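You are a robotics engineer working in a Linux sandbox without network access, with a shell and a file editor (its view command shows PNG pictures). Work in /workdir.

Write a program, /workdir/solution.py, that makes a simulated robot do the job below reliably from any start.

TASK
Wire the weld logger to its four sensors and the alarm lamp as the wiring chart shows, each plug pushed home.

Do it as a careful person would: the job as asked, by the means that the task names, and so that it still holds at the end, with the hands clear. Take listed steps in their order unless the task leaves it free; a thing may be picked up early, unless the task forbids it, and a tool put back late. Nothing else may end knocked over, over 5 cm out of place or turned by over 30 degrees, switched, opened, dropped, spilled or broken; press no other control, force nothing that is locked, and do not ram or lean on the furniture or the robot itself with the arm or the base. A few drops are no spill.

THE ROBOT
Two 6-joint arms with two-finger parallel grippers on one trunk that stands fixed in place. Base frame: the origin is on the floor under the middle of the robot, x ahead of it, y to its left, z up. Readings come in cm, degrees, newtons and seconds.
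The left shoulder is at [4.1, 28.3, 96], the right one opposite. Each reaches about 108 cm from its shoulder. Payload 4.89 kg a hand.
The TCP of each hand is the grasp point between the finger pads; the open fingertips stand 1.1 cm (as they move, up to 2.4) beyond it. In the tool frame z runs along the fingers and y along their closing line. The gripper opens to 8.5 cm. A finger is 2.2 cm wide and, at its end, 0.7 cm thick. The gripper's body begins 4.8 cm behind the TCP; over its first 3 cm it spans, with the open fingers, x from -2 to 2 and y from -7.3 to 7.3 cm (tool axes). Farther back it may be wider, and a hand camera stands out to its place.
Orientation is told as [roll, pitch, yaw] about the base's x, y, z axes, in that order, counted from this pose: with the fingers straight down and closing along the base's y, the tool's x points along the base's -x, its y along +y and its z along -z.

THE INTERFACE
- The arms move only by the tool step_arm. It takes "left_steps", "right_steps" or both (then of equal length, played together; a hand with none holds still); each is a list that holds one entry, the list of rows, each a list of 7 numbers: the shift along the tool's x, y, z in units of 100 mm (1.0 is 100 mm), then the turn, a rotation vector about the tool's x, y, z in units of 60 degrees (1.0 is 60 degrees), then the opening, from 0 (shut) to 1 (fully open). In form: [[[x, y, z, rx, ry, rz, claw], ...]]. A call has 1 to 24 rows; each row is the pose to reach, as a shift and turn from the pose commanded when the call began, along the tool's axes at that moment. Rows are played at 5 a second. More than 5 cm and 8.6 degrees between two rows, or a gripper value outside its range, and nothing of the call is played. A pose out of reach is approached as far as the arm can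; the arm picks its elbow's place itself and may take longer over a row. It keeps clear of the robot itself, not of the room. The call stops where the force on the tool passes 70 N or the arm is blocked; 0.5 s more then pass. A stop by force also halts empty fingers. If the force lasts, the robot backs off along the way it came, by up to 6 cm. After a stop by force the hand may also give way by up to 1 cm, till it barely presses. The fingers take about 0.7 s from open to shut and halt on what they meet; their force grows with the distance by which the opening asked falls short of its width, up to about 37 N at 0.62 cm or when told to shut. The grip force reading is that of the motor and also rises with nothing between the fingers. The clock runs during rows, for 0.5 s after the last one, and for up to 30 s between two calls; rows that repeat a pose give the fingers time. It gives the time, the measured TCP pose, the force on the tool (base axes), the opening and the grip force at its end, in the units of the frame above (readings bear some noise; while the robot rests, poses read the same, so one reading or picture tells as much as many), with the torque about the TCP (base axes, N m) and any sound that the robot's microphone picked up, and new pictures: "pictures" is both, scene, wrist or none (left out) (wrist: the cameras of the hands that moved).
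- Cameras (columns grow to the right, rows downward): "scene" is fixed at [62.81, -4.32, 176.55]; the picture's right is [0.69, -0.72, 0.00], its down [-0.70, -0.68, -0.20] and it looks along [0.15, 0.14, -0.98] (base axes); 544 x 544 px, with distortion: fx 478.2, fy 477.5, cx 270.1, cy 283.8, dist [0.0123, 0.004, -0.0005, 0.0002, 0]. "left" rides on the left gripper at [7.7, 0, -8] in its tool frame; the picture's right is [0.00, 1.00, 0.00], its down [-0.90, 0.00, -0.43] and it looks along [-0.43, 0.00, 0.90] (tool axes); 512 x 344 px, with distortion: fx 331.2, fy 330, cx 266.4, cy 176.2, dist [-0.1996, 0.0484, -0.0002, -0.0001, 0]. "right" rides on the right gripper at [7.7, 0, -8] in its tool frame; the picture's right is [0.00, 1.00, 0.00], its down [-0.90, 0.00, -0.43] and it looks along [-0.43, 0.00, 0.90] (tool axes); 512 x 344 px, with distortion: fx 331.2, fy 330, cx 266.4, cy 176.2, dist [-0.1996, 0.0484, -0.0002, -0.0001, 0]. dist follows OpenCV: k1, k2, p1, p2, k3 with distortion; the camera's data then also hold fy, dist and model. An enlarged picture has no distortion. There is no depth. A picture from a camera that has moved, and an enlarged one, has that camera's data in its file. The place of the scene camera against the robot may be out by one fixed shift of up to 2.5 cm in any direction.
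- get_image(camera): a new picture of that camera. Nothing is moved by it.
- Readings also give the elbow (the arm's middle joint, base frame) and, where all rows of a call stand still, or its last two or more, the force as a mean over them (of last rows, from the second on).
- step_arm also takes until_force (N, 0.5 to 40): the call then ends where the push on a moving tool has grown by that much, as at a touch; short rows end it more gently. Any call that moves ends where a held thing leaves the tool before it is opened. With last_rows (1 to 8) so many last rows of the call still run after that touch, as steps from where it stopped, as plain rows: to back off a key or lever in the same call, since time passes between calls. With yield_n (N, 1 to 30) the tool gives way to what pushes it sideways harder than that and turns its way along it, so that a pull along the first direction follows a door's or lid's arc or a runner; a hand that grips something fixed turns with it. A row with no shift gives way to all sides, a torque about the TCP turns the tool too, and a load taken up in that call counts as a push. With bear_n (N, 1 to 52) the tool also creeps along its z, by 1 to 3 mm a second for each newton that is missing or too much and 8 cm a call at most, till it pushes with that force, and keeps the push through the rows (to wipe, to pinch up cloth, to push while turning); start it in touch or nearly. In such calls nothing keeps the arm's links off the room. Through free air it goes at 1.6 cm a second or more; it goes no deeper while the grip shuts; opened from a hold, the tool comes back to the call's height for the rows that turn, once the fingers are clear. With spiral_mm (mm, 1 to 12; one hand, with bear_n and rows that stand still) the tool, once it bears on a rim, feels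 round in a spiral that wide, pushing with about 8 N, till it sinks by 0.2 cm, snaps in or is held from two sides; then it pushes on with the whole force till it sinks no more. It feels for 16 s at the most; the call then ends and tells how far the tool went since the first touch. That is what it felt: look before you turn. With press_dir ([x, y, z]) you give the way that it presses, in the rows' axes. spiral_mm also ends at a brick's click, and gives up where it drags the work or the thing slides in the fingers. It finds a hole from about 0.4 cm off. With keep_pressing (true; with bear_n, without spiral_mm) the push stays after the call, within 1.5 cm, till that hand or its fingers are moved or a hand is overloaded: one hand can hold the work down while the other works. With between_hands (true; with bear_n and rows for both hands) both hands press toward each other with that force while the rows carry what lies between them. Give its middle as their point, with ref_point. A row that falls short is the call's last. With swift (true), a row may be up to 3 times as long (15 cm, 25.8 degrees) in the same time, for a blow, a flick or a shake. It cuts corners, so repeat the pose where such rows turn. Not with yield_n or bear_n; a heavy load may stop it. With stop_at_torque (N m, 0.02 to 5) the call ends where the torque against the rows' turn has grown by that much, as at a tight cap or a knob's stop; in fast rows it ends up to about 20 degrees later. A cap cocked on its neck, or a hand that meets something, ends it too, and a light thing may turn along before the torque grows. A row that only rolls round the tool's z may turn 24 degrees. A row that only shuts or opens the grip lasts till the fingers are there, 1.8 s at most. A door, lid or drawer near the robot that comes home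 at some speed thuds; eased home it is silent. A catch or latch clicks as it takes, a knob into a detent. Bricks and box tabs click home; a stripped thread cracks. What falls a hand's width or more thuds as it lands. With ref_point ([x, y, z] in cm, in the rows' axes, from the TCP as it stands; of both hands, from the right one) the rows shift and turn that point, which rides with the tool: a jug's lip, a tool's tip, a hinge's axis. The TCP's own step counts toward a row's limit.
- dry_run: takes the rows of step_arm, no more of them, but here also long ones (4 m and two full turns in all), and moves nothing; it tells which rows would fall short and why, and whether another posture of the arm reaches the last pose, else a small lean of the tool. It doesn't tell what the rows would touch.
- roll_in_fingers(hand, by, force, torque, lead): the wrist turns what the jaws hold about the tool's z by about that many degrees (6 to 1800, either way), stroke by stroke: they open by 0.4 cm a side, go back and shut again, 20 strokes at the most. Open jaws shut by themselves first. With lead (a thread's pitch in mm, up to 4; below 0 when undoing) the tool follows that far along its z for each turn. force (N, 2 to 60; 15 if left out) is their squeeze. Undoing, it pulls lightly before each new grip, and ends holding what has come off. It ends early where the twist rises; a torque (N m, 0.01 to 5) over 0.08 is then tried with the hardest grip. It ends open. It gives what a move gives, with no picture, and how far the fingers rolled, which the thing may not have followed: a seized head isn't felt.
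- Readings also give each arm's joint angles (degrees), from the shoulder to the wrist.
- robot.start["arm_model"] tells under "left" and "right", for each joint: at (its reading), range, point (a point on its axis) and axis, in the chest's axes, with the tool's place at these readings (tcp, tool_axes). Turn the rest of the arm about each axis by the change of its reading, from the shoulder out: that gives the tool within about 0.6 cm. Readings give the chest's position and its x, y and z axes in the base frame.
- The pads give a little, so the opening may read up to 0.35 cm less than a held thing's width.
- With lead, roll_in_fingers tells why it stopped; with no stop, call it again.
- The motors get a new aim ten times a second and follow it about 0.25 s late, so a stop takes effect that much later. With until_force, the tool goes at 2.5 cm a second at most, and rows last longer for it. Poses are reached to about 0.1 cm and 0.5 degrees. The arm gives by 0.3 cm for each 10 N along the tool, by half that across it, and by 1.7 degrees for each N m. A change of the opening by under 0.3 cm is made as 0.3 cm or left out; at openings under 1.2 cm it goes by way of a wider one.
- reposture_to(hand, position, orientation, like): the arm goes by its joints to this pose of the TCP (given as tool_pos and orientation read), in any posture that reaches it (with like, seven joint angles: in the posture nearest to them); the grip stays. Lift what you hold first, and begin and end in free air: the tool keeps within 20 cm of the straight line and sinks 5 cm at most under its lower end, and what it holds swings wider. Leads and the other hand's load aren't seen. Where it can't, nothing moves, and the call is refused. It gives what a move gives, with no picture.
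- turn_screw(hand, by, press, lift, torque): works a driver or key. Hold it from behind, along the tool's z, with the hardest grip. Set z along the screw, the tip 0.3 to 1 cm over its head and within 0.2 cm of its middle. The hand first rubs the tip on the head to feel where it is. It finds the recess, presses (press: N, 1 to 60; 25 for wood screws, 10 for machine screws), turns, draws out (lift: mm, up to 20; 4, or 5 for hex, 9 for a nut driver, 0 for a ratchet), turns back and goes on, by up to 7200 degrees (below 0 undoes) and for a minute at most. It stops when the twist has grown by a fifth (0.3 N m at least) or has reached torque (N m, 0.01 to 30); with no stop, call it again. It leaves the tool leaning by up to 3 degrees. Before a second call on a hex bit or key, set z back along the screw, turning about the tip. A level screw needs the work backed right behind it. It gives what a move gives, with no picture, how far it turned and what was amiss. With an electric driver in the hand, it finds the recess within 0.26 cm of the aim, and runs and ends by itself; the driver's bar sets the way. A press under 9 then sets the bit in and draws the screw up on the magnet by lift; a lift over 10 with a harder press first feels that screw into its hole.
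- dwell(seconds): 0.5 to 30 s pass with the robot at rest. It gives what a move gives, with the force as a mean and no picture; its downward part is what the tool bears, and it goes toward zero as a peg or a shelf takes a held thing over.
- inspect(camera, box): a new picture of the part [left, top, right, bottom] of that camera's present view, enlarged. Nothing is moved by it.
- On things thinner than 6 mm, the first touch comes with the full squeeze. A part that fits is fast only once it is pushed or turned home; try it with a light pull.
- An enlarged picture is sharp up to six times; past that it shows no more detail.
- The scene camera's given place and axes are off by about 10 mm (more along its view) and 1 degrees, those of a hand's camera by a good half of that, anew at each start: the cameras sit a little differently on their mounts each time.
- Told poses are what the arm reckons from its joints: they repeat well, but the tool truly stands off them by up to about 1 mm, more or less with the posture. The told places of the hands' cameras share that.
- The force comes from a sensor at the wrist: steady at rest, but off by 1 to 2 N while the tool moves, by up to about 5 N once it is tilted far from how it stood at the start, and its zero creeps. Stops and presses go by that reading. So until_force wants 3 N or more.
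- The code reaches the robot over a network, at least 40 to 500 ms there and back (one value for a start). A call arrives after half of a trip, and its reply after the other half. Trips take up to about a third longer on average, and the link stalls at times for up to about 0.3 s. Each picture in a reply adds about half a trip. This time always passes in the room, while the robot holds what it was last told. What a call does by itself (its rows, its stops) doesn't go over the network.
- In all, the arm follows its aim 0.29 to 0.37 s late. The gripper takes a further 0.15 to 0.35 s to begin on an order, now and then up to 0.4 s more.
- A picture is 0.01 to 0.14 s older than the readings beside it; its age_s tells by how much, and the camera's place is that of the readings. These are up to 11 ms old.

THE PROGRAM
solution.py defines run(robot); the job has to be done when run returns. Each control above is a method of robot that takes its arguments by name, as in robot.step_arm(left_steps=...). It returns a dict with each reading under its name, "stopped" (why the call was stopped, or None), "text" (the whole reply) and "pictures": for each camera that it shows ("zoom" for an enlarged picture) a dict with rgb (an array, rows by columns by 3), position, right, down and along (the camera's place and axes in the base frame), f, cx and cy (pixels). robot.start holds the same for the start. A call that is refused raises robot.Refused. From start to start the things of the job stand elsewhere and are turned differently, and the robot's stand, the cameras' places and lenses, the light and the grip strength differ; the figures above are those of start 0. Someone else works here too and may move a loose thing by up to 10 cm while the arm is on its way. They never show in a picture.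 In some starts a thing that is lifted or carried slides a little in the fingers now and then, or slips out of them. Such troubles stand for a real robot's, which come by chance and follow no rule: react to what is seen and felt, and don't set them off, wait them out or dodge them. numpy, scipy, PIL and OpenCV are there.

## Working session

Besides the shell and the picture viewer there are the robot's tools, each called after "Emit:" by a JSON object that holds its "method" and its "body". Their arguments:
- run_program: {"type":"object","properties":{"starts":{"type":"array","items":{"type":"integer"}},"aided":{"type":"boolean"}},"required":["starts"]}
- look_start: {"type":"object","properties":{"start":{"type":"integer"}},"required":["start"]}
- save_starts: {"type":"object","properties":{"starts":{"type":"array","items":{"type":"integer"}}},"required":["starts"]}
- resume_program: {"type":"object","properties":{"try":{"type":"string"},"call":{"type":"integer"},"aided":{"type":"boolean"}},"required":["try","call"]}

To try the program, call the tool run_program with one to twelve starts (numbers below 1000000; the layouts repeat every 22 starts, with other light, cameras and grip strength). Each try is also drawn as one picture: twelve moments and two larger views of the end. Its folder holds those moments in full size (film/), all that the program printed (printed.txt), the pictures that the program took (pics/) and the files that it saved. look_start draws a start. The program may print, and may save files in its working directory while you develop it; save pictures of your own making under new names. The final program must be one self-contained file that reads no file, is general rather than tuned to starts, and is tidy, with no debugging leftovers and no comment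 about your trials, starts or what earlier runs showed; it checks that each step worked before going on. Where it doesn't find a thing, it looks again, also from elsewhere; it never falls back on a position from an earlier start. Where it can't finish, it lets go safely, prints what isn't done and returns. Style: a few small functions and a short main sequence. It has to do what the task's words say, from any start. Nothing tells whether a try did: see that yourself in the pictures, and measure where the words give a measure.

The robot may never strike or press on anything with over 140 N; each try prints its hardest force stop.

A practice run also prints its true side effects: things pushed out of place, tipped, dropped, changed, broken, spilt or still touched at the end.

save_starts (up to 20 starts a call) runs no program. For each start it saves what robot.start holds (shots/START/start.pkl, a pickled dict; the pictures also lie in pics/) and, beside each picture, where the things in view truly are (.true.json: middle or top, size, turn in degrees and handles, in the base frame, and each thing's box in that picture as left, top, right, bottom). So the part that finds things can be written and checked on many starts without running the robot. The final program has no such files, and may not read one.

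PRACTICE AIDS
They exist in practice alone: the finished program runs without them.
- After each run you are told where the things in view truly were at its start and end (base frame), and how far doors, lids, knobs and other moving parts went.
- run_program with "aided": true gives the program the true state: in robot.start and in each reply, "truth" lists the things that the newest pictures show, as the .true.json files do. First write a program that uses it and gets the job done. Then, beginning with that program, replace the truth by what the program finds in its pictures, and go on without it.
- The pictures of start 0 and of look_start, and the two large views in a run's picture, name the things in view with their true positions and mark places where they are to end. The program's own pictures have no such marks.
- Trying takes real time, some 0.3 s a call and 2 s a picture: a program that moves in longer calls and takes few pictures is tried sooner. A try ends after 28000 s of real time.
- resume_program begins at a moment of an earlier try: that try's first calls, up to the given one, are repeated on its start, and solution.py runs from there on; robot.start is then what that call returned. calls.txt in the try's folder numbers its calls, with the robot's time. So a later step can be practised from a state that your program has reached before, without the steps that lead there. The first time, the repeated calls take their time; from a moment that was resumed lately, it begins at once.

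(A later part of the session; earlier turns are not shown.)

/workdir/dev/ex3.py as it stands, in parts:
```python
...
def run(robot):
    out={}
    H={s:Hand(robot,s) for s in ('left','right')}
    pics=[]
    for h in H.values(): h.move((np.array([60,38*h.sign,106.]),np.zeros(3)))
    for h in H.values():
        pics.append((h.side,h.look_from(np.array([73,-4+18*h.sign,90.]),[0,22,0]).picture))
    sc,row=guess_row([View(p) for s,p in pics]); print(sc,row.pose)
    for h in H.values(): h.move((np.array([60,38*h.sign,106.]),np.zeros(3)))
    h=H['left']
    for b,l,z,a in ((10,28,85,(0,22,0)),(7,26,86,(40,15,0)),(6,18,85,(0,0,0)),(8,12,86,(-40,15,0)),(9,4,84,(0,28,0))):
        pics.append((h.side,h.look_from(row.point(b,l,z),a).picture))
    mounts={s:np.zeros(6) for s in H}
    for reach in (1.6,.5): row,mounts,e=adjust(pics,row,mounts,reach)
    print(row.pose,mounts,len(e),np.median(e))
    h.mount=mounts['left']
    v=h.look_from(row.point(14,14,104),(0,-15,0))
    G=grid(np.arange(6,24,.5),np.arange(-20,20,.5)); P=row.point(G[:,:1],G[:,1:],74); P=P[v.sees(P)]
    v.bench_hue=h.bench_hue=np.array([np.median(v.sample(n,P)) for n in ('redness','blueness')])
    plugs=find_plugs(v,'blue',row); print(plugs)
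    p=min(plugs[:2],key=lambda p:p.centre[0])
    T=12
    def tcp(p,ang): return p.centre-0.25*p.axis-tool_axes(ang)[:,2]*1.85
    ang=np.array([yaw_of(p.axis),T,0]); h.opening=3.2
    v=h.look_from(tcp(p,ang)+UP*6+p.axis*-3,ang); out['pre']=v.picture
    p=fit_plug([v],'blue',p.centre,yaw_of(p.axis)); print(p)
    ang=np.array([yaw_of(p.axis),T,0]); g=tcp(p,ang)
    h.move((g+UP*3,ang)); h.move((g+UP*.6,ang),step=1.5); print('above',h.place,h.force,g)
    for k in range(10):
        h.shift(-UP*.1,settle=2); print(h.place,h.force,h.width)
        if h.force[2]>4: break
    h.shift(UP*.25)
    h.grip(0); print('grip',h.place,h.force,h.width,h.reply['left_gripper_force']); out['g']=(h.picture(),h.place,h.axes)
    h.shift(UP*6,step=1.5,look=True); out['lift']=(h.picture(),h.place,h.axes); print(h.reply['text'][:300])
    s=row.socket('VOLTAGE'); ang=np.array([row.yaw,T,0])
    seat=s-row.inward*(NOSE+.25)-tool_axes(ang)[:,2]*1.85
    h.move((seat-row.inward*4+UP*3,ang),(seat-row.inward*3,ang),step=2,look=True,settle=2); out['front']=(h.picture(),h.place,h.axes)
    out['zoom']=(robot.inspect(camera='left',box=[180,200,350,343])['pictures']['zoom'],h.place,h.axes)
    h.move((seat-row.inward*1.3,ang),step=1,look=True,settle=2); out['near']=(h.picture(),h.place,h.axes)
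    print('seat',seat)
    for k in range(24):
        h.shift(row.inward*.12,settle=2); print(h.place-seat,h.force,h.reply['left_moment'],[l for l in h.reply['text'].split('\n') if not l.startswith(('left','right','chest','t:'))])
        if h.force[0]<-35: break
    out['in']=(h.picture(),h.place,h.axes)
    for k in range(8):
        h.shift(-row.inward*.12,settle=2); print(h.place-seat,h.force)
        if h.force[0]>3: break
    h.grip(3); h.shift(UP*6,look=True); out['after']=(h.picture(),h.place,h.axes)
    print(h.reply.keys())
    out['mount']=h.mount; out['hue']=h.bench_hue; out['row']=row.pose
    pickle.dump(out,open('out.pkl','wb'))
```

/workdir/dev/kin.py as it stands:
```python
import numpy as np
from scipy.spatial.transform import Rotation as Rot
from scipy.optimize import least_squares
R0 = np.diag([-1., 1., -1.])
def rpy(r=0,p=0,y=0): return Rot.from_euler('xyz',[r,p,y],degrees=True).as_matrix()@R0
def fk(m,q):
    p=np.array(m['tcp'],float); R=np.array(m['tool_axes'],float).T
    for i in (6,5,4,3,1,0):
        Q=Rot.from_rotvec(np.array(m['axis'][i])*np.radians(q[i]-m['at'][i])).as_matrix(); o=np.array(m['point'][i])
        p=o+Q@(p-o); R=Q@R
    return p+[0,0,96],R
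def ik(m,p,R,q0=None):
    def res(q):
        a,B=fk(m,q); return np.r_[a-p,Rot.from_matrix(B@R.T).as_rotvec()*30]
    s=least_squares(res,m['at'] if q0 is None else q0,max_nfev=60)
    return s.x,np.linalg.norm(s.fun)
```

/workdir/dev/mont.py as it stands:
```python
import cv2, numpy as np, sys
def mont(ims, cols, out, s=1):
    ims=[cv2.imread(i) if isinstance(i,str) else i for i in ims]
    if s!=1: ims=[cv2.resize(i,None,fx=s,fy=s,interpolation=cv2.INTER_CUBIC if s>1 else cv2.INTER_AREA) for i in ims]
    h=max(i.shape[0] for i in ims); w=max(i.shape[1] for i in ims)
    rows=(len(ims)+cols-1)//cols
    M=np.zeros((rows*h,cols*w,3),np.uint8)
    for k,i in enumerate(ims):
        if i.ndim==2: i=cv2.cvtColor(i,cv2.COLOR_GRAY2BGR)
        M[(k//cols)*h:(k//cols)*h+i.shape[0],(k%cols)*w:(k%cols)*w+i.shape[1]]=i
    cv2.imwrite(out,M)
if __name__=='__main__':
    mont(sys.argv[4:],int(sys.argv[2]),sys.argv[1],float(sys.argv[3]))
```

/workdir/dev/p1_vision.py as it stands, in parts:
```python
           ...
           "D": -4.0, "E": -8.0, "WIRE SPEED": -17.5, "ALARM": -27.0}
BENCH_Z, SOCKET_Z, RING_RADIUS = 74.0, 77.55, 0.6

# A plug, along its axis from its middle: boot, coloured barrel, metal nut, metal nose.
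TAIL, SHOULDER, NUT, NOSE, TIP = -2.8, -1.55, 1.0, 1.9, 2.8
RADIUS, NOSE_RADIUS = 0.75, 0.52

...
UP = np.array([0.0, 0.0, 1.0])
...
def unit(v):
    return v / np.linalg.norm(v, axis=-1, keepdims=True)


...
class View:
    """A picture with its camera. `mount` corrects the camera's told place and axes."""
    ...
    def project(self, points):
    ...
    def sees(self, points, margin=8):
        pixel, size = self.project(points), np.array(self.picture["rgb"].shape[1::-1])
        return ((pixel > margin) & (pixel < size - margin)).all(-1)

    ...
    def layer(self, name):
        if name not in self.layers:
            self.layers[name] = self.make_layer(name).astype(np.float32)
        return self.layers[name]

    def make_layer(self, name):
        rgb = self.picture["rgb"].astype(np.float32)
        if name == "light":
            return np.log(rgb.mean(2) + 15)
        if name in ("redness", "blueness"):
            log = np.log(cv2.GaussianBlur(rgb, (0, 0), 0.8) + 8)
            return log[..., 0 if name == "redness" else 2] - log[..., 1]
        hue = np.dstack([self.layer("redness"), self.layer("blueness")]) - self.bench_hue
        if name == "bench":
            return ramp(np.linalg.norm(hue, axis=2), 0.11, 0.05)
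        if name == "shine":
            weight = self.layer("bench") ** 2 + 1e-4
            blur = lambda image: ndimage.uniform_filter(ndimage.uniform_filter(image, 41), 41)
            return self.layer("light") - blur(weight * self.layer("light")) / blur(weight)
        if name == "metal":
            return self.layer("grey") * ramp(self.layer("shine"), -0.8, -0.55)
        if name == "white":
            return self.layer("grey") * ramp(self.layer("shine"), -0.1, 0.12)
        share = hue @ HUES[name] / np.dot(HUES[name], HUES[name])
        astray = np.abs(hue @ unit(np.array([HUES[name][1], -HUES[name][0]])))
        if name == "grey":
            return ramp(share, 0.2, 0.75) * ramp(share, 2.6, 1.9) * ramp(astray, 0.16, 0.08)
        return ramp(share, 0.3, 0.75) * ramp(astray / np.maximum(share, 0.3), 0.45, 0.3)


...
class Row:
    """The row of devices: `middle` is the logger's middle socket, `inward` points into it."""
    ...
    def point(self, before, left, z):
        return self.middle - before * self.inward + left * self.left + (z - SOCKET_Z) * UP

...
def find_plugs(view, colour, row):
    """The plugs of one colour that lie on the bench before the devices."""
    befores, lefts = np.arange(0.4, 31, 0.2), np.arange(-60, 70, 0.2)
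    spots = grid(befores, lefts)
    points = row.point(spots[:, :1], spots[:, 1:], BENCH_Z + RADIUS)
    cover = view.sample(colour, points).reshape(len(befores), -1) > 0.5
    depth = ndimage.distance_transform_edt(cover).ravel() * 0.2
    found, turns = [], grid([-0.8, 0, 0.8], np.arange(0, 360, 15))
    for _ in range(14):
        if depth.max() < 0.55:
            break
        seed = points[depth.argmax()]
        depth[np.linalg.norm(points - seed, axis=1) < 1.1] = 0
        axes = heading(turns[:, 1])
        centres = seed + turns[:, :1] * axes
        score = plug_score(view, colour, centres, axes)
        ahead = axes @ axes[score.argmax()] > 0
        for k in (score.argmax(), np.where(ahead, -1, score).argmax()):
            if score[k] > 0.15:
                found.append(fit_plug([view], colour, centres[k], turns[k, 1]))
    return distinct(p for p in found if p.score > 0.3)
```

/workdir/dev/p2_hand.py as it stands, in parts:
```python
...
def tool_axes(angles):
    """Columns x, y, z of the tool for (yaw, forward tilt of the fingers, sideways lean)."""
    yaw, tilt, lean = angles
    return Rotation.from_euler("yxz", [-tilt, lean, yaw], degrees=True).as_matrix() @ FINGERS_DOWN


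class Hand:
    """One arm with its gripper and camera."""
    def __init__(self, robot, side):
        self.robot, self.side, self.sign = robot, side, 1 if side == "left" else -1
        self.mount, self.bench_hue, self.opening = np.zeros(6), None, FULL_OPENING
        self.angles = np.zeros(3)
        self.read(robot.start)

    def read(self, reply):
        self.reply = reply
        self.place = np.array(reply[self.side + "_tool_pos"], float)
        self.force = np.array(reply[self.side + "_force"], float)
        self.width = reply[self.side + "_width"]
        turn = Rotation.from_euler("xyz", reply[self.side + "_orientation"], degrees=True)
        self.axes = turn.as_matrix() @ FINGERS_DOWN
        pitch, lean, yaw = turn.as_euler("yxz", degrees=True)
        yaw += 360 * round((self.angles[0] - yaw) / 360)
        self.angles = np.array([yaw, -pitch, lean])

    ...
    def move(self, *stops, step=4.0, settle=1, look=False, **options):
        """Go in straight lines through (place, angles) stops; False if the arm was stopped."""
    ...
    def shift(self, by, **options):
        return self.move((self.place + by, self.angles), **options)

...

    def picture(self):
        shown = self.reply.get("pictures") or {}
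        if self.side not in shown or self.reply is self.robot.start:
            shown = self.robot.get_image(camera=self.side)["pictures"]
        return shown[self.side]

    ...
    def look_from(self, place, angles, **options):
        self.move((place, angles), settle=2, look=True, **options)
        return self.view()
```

View /workdir/v/a.png

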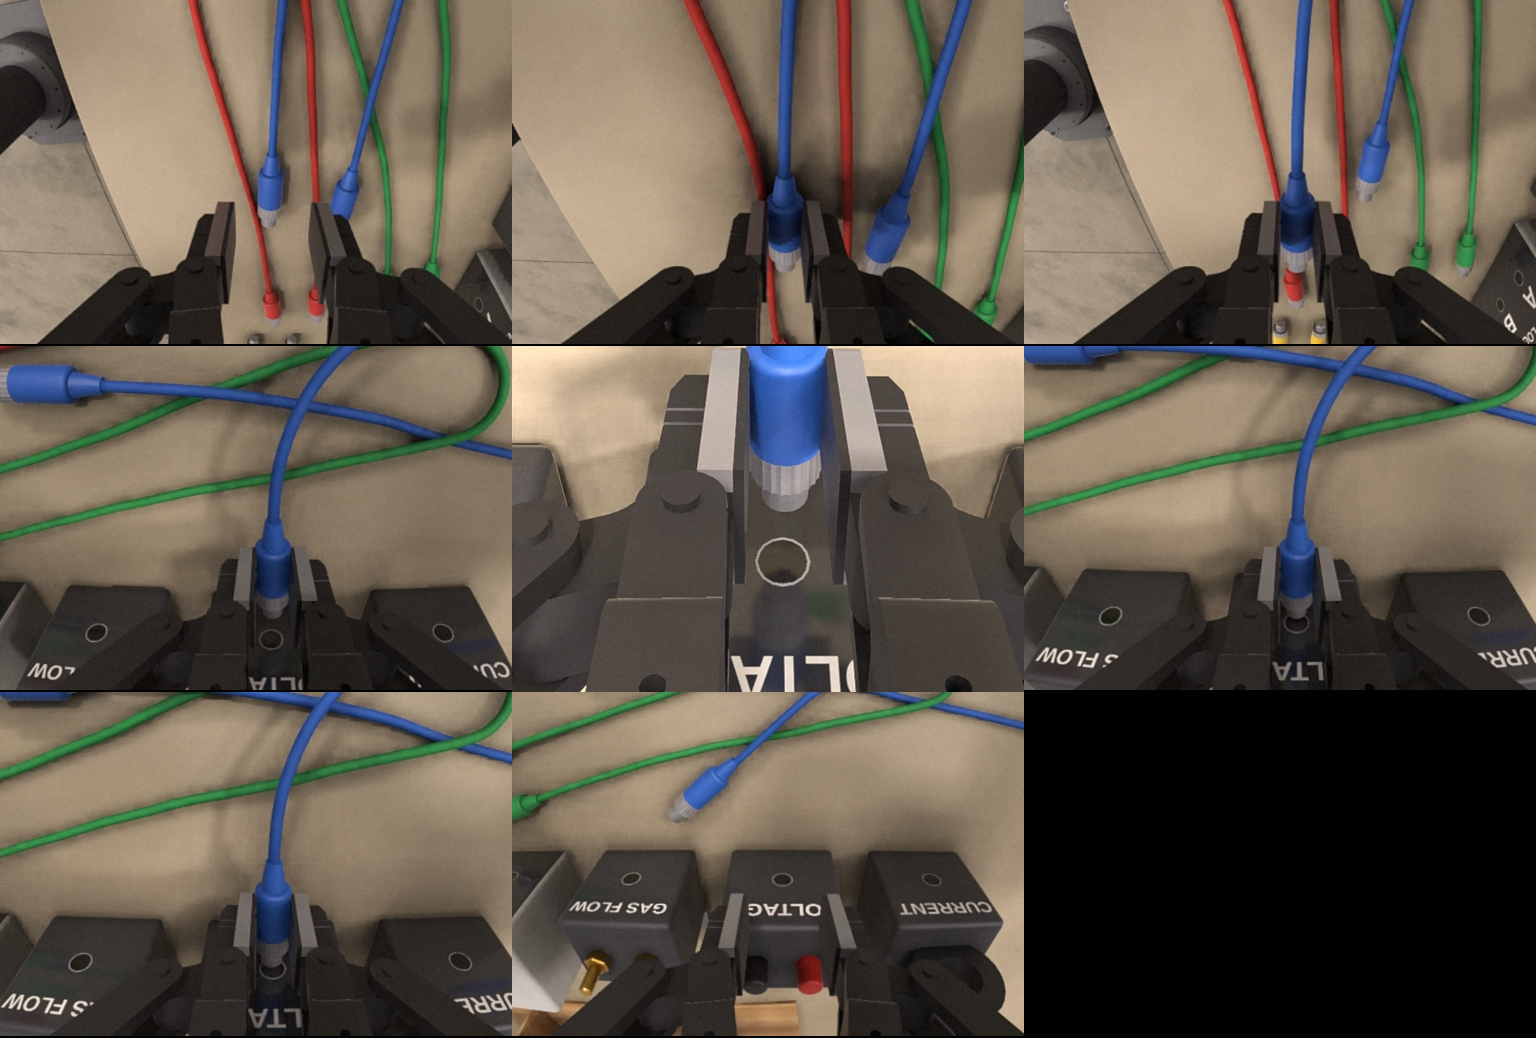

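```bash
cd /workdir; python3 - <<'E'
s=open('dev/ex3.py').read()
a=s.index("    h=H['left']\n"); b=s.index("    mounts={s:")
s=s[:a]+'''    for h in H.values():
        g=h.sign
        for b,l,z,a in ((10,20,85,(0,22,0)),(7,22,86,(40,15,0)),(6,14,85,(0,0,0)),(8,12,86,(-40,15,0)),(9,2,84,(0,28,0))):
            pics.append((h.side,h.look_from(row.point(b,l*g,z),(a[0]*g,a[1],0)).picture))
        h.move((np.array([60,38*h.sign,106.]),np.zeros(3)))
    h=H['left']; r=H['right']
'''+s[b:]
s=s.replace("h.mount=mounts['left']","h.mount=mounts['left']; r.mount=mounts['right']; out['mounts']=mounts")
s=s.replace("plugs=find_plugs(v,'blue',row); print(plugs)","""plugs=find_plugs(v,'red',row)
    p=plugs[0]; ang=np.array([0,-25.5,0]); R=tool_axes(ang)
    v=h.look_from(p.centre+UP*20-R@[7.7,0,-8],ang); c=v.project(p.centre)
    out['top']=robot.inspect(camera='left',box=[int(c[0]-64),int(c[1]-43),int(c[0]+64),int(c[1]+43)])['pictures']['zoom']; out['topn']=v.picture
    h.opening=2.5; h.move((np.array([70,12,100.]),(90,0,0)),settle=3)
    out['side']=(r.look_from(np.array([66,-8,98.]),(90,60,0)).picture,h.place,h.axes,h.width)
    h.move((np.array([70,12,100.]),(0,0,0)),settle=3)
    out['side2']=(robot.get_image(camera='right')['pictures']['right'],h.place,h.axes,h.width)
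    r.move((np.array([60,-38,106.]),np.zeros(3)))
    h.opening=8.5; h.move((np.array([60,38,106.]),np.zeros(3)))
    out['dev']=robot.inspect(camera='scene',box=[180,100,500,420])['pictures']['zoom']
    for hh in (h,r):
        out['dev'+hh.side]=hh.look_from(row.point(20,18*hh.sign,88),(0,45,0)).picture
        hh.move((np.array([60,38*hh.sign,106.]),np.zeros(3)))
""")
s=s.replace("p=min(plugs[:2],key=lambda p:p.centre[0])","p=max(plugs[:2],key=lambda p:p.centre[0])").replace("'blue'","'red'")
s=s.replace("    h.shift(UP*.25)\n","    h.shift(UP*.15)\n")
s=s.replace("    h.shift(UP*6,step=1.5,look=True)","    held=(p.centre-h.place)@h.axes; print('held',held)\n    h.shift(UP*6,step=1.5,look=True)")
s=s.replace("seat=s-row.inward*(NOSE+.25)-tool_axes(ang)[:,2]*1.85","seat=s-row.inward*NOSE-tool_axes(ang)@(held*[1,0,1])").replace("'VOLTAGE'","'B'")
s=s.replace("    print(h.reply.keys())\n","    print([t for t in h.reply['truth'] if t['name']=='red plug'])\n").replace("print(h.reply['text'][:300])","")
s=s.replace("range(8):\n        h.shift(-row.inward*.12","range(12):\n        h.shift(-row.inward*.2")
open('dev/ex4.py','w').write(s)
E
cat dev/p1_vision.py dev/p2_hand.py dev/ex4.py > solution.py
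```

```text
(no output)
```

Emit:
{"method": "run_program", "body": {"starts": [0], "aided": true}}

```text
start 0: the program ran to its end; ended at 163 s after 84 calls; force stops 0; side effects: none; picture: runs/007_start0/film.png
truly, at the start (base frame, cm): red lead middle [69.3, 17.2, 74.3]; red plug middle [68.7, 0.6, 74.7], turned 17.0 degrees; red plug middle [72.6, 1.0, 74.7], turned 18.0 degrees; blue lead middle [73.8, 30.1, 74.4]; blue plug middle [69.0, 14.4, 74.7], turned 164.0 degrees; blue plug middle [73.6, 13.2, 74.8], turned -151.0 degrees; green lead middle [76.8, 19.2, 74.4]; green plug middle [78.6, 2.6, 74.7], turned -172.0 degrees; green plug middle [82.4, 3.6, 74.7], turned -169.0 degrees; yellow lead middle [66.8, -25.2, 74.3]; yellow plug middle [66.3, -8.6, 74.7], turned 5.0 degrees; yellow plug middle [70.3, -9.0, 74.7], turned 59.0 degrees; white lead middle [81.6, -33.9, 74.3]; white plug middle [78.9, -17.5, 74.7], turned 37.0 degrees; white plug middle [82.9, -17.4, 74.7], turned 18.0 degrees
truly, at the end (base frame, cm): red lead middle [70.0, 10.4, 74.8]; red plug middle [67.5, -4.5, 74.8], turned -174.0 degrees; red plug middle [84.1, -0.5, 77.5], turned 178.0 degrees; blue lead middle [74.1, 29.7, 74.4]; green lead middle [76.6, 18.9, 74.4]; green plug middle [78.2, 2.4, 74.8], turned -170.0 degrees; green plug middle [81.8, 3.1, 74.8], turned -168.0 degrees; yellow lead middle [66.8, -25.2, 74.3]; yellow plug middle [66.3, -8.6, 74.7], turned 5.0 degrees; yellow plug middle [70.3, -9.0, 74.7], turned 59.0 degrees; white lead middle [81.6, -33.9, 74.3]; white plug middle [78.9, -17.5, 74.7], turned 37.0 degrees; white plug middle [82.9, -17.4, 74.7], turned 18.0 degrees; wiring chart middle [116.4, 4.3, 91.4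], turned -84.0 degrees
.74 77.12] [-0.4  0.   0.1] [72.74  1.73 76.56]
[72.72  1.77 77.02] [-0.4  0.1 -0.1] 3.25
[72.7   1.76 76.91] [-0.3  0.1  0.2] 3.25
[72.73  1.76 76.81] [-0.4  0.3  0.2] 3.25
[72.72  1.78 76.71] [-0.8  0.4  0.3] 3.25
[72.73  1.74 76.61] [-0.6 -0.3  0. ] 3.25
[72.73  1.74 76.51] [-0.9  0.1  0. ] 3.25
[72.74  1.74 76.5 ] [-0.4 -0.3  2.3] 3.25
[72.75  1.74 76.49] [-0.6 -0.2  4.5] 3.25
grip [72.7   1.75 76.58] [-1.8 -0.5  2.5] 1.48 36.9
held [-0.26  0.03  1.93]
seat [83.49 -0.43 79.38]
[-1.26  0.04 -0.04] [-0.1  0.5 -0.4] [-0.09, -0.02, -0.03] []
[-1.08  0.03 -0.06] [-0.2  0.4 -0.5] [-0.08, -0.02, -0.03] []
[-1.01 -0.04 -0.03] [-0.4  0.6  0. ] [-0.1, -0.03, -0.03] []
[-0.99 -0.03  0.03] [-2.  -1.9 -0.1] [-0.07, 0.02, -0.09] []
[-0.84 -0.04  0.04] [-3.5 -1.6 -0.3] [-0.09, 0.04, -0.09] []
[-0.78 -0.05  0.05] [-5.1 -0.8 -0.2] [-0.14, 0.03, -0.09] []
[-0.74 -0.05  0.05] [-6.1 -1.1 -0.1] [-0.1, 0.02, -0.07] []
[-0.6  -0.06  0.07] [-7.3 -0.8  0.2] [-0.12, 0.05, -0.08] []
[-0.55 -0.05  0.07] [-9.6 -0.4  0.7] [-0.08, 0.11, -0.06] []
[-0.52 -0.05  0.06] [-11.1   0.2   0.6] [-0.11, 0.12, -0.04] []
[-0.43 -0.07  0.06] [-14.    0.8   1. ] [-0.07, 0.18, -0.02] []
[-0.4  -0.07  0.07] [-15.6   1.2   1.3] [-0.09, 0.22, -0.02] []
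[-0.05 -0.06  0.05] [-9.5 -0.3  0.4] [-0.07, 0.08, -0.04] ['heard: snap']
[-0.02 -0.06  0.05] [-10.8   0.    0.9] [-0.08, 0.11, -0.03] []
[ 0.   -0.06  0.07] [-15.8   0.6   2.2] [0.0, 0.22, 0.01] []
[ 0.   -0.06  0.07] [-18.    0.    2.1] [-0.07, 0.19, -0.04] []
[ 0.   -0.07  0.07] [-20.6   1.7   2.8] [-0.03, 0.22, 0.01] []
[ 0.02 -0.06  0.06] [-25.3   2.9   3.2] [-0.02, 0.25, 0.02] []
[ 0.05 -0.07  0.05] [-29.5   3.8   3.9] [0.0, 0.36, 0.04] []
[ 0.08 -0.07  0.07] [-30.2   2.7   3.8] [-0.03, 0.46, 0.03] []
[ 0.16 -0.08  0.04] [-32.9   2.8   4.1] [0.03, 0.47, 0.03] []
[ 0.17 -0.08  0.04] [-34.9   3.7   3.1] [-0.07, 0.48, 0.02] []
[ 0.19 -0.09  0.04] [-39.1   4.3   3.1] [0.01, 0.58, 0.05] []
[ 0.18 -0.09  0.03] [-32.7   4.3   2.8]
[ 0.17 -0.08  0.02] [-25.5   1.6   1.7]
[ 0.16 -0.08  0.01] [-19.8   1.6   1.1]
[ 0.16 -0.08 -0.  ] [-15.3   1.1   0.2]
[ 0.16 -0.06 -0.01] [-8.5 -1.8 -0.9]
[ 0.14 -0.06 -0.02] [-1.8 -1.8 -1.9]
[ 0.12 -0.06 -0.04] [ 2.5 -2.8 -2.8]
[ 0.01 -0.04 -0.06] [ 8.9 -4.  -4.5]
[{'name': 'red plug', 'centre': [67.5, -4.5, 74.8], 'size': [1.5, 1.5, 5.6], 'yaw': -174.0, 'tilt': 90, 'foot_top_z': [74.0, 75.5]}, {'name': 'red plug', 'centre': [84.1, -0.5, 77.5], 'size': [1.5, 1.5, 5.6], 'yaw': 178.0, 'tilt': 92, 'foot_top_z': [76.6, 78.4]}]
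```

```bash
cd /workdir; python3 - <<'E'
import sys; sys.path.insert(0,'dev')
import pickle
from mont import mont
from p1_vision import *
o=pickle.load(open('runs/007_start0/out.pkl','rb'))
print(o.keys())
def ortho(pic,mount,P):
    v=View(pic,mount); uv=v.project(P).astype(np.float32); return cv2.remap(pic['rgb'],uv[...,0],uv[...,1],2)[...,::-1].copy()
def gridl(im,n):
    im2=im.copy()
    for k in range(0,max(im.shape),n): cv2.line(im2,(k,0),(k,999),(255,255,0),1); cv2.line(im2,(0,k),(999,k),(255,255,0),1)
    return cv2.addWeighted(im,.75,im2,.25,0)
row=Row(*o['row']); M=o['mounts']
v=View(o['topn'],M['left'],o['hue']); p=find_plugs(v,'red',row); c=View(o['top'],M['left']); p=[q for q in p if c.sees(q.centre)]; p=min(p,key=lambda q:np.linalg.norm(c.project(q.centre)-[256,172])); print(p)
S,T=np.meshgrid(np.arange(-4,4,1/64),np.arange(-2.5,2.5,1/64))
a=ortho(o['top'],M['left'],p.centre+S[...,None]*p.axis+T[...,None]*np.cross(UP,p.axis))
ims=[gridl(a,32)]
for k in ('side','side2'):
    pic,pl,ax,w=o[k]; print(pl,w)
    S,T=np.meshgrid(np.arange(-12,12,1/21),np.arange(-13,3,1/21))
    ims.append(gridl(ortho(pic,M['right'],pl+S[...,None]*ax[:,1 if k=='side' else 0]+T[...,None]*ax[:,2]),21))
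for s in ('left','right'):
    S,T=np.meshgrid(np.arange(42,-2,-1/12) if s=='left' else np.arange(10,-34,-1/12),np.arange(92,72,-1/12))
    ims.append(gridl(ortho(o['dev'+s],M[s],row.point(0,S[...,None],T[...,None])),24))
ims.append(o['after'][0]['rgb'][...,::-1])
mont(ims,3,'v/a.png')
E
```

```text
dict_keys(['mounts', 'top', 'topn', 'side', 'side2', 'dev', 'devleft', 'devright', 'pre', 'g', 'lift', 'front', 'zoom', 'near', 'in', 'after', 'mount', 'hue', 'row'])
Plug(colour='red', centre=array([68.66143288,  0.67452455, 74.75      ]), axis=array([ 0.05233596, -0.99862953,  0.        ]), score=np.float32(0.8179906))
[ 69.99  11.98 100.02] 2.49
[ 70.08  12.   100.04] 2.49
```

View /workdir/v/a.png

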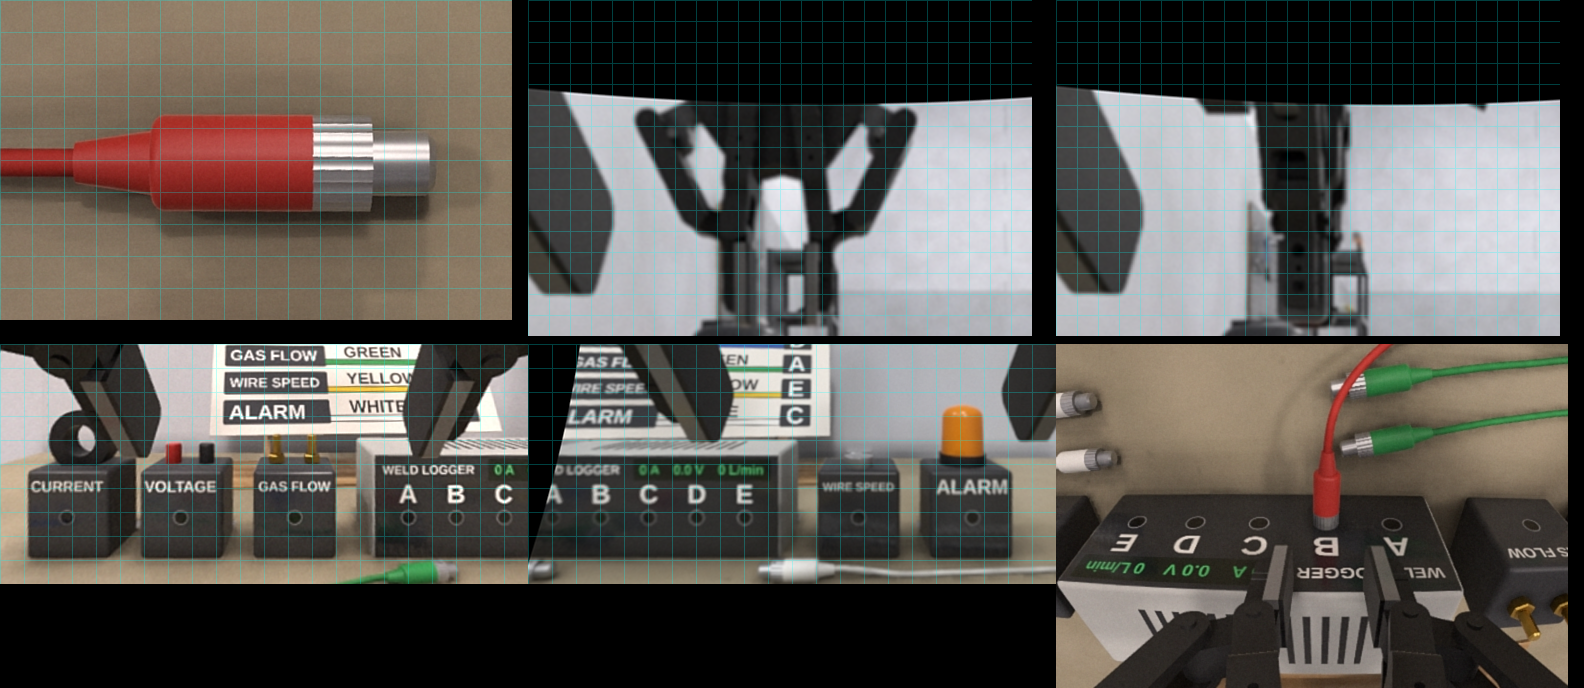

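```bash
cd /workdir; python3 - <<'E'
s=open('dev/p1_vision.py').read()
s=s.replace("74.0, 77.55, 0.6","74.0, 77.53, 0.57").replace("-2.8, -1.55, 1.0, 1.9, 2.8","-2.8, -1.6, 0.93, 1.9, 2.8").replace("0.75, 0.52","0.75, 0.45")
s=s.replace('''BENCH_Z, SOCKET_Z''','''BENCH_DEPTH = 28.0
BENCH_Z, SOCKET_Z''')
s=s.replace('''        if name == "metal":''','''        if name == "clutter":
            return np.max([self.layer(n) for n in ("red", "blue", "green", "yellow", "metal")], 0)
        if name == "metal":''')
s=s.replace("np.arange(0.4, 31, 0.2)","np.arange(0.4, BENCH_DEPTH + 1, 0.2)")
open('dev/p1_vision.py','w').write(s)
s=open('dev/p2_hand.py').read()
s=s.replace('''        self.angles = np.zeros(3)
''','''        self.angles, self.heard = np.zeros(3), ""
''').replace('''        self.reply = reply
''','''        self.reply = reply
        self.heard += "".join(line for line in reply["text"].splitlines() if "heard" in line)
''')
s=s.replace('''    def picture(self):''','''    def reach_to_spare(self, place, angles):
        """By how much the arm could reach farther than this pose."""
        model = self.robot.start["arm_model"][self.side]
        base, shoulder, _, elbow, wrist, knee, flange = np.array(model["point"])
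        fingers = tool_axes(angles)[:, 2]
        target = place - self.robot.start["chest position"] - base
        target = target - fingers * (np.linalg.norm(flange - model["tcp"]) + 10.0)
        sideways = unit(np.cross(UP, target))
        target -= unit(np.cross(fingers, sideways)) * 10.0
        links = np.linalg.norm(np.cross(np.diff([shoulder, elbow, wrist], axis=0), model["axis"][1]), axis=1)
        return links.sum() - np.linalg.norm(target) - 2.0

    def wrist_yaw(self, yaw):
        """The yaw nearest to the given one that the wrist allows."""
        return self.sign * np.clip((self.sign * yaw + 192) % 360 - 192, -165, 140)

    def picture(self):''')
s+='''
    def zoom(self, point, half_width):
        u, v = View(self.picture(), self.mount).project(point)
        u, v = np.clip(u, half_width, 511 - half_width), np.clip(v, half_width, 343 - half_width)
'''
s=s[:s.index("\n    def zoom")]
open('dev/p2_hand.py','w').write(s)
E
python3 - <<'E'
import sys; sys.path.insert(0,'/workdir/dev')
import pickle,types
exec(open('/workdir/dev/p1_vision.py').read()+open('/workdir/dev/p2_hand.py').read())
import kin
st=pickle.load(open('/workdir/shots/0/start.pkl','rb'))
for side,g in (('left',1),('right',-1)):
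  h=Hand(types.SimpleNamespace(start=st),side); m=st['arm_model'][side]
  for p,a in (([80,0,79],(0,0,0)),([88,0,79],(0,0,0)),([88,0,79],(0,15,0)),([82,-8,77],(-90,12,0)),([78,-8,77],(90,12,0)),([89,2,77],(-90,0,30)),([89,2,77],(-90,0,-30)),([75,0,106],(0,-5,0))):
    p=np.array(p)*[1,g,1.]; a=np.array(a)*[g,1,g]
    q0=np.array(m['at']); q0[6]+=a[0]*g
    q,e=kin.ik(m,p,tool_axes(a),q0); print(side,p,a,'%.1f'%h.reach_to_spare(p,a),q.round(0),round(e,2), tool_axes(a)[:,2].round(2))
E
```

```text
left [80.  0. 79.] [0 0 0] 4.3 [ 21.  61.   0.  49. 110.  90.  21.] 0.0 [ 0.  0. -1.]
left [88.  0. 79.] [0 0 0] -2.8 [19. 81.  0.  9. 89. 90. 19.] 0.0 [ 0.  0. -1.]
left [88.  0. 79.] [ 0 15  0] 2.7 [ 20.  66.  -0.  43. 124.  95.  19.] 0.0 [ 0.26  0.   -0.97]
left [82. -8. 77.] [-90  12   0] 1.3 [ 22.  69.  -0.  37. 111.  79. -68.] 0.0 [ 0.   -0.21 -0.98]
left [78. -8. 77.] [90 12  0] -1.2 [ 29.  74.   0.  24.  93. 100. 119.] 0.0 [ 0.    0.21 -0.98]
left [89.  2. 77.] [-90   0  30] 7.2 [ 20.  65.   0.  58. 151. 100. -73.] 0.0 [ 0.5   0.   -0.87]
left [89.  2. 77.] [-90   0 -30] -14.9 [ 14.  86.   0.  -0.  68.  81. -76.] 9.03 [-0.5  -0.   -0.87]
left [ 75.   0. 106.] [ 0 -5  0] -0.9 [21. 51.  0. 26. 73. 88. 21.] 0.0 [-0.09  0.   -1.  ]
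right [80. -0. 79.] [0 0 0] 4.3 [ 21.  61.  -0.  49. 110.  90.  21.] 0.0 [ 0.  0. -1.]
right [88. -0. 79.] [0 0 0] -2.8 [19. 81.  0.  9. 89. 90. 19.] 0.0 [ 0.  0. -1.]
right [88. -0. 79.] [ 0 15  0] 2.7 [ 20.  66.  -0.  43. 124.  95.  19.] 0.0 [ 0.26  0.   -0.97]
right [82.  8. 77.] [90 12  0] 1.2 [ 22.  69.  -0.  37. 111.  79. -68.] 0.0 [ 0.    0.21 -0.98]
right [78.  8. 77.] [-90  12   0] -1.2 [ 29.  74.   0.  24.  93. 100. 119.] 0.0 [ 0.   -0.21 -0.98]
right [89. -2. 77.] [ 90   0 -30] 7.2 [ 20.  65.  -0.  58. 151. 100. -73.] 0.0 [ 0.5  -0.   -0.87]
right [89. -2. 77.] [90  0 30] -14.9 [ 14.  86.  -0.   0.  68.  81. -76.] 9.03 [-0.5   0.   -0.87]
right [ 75.  -0. 106.] [ 0 -5  0] -0.9 [21. 51. -0. 26. 73. 88. 21.] 0.0 [-0.09  0.   -1.  ]
```

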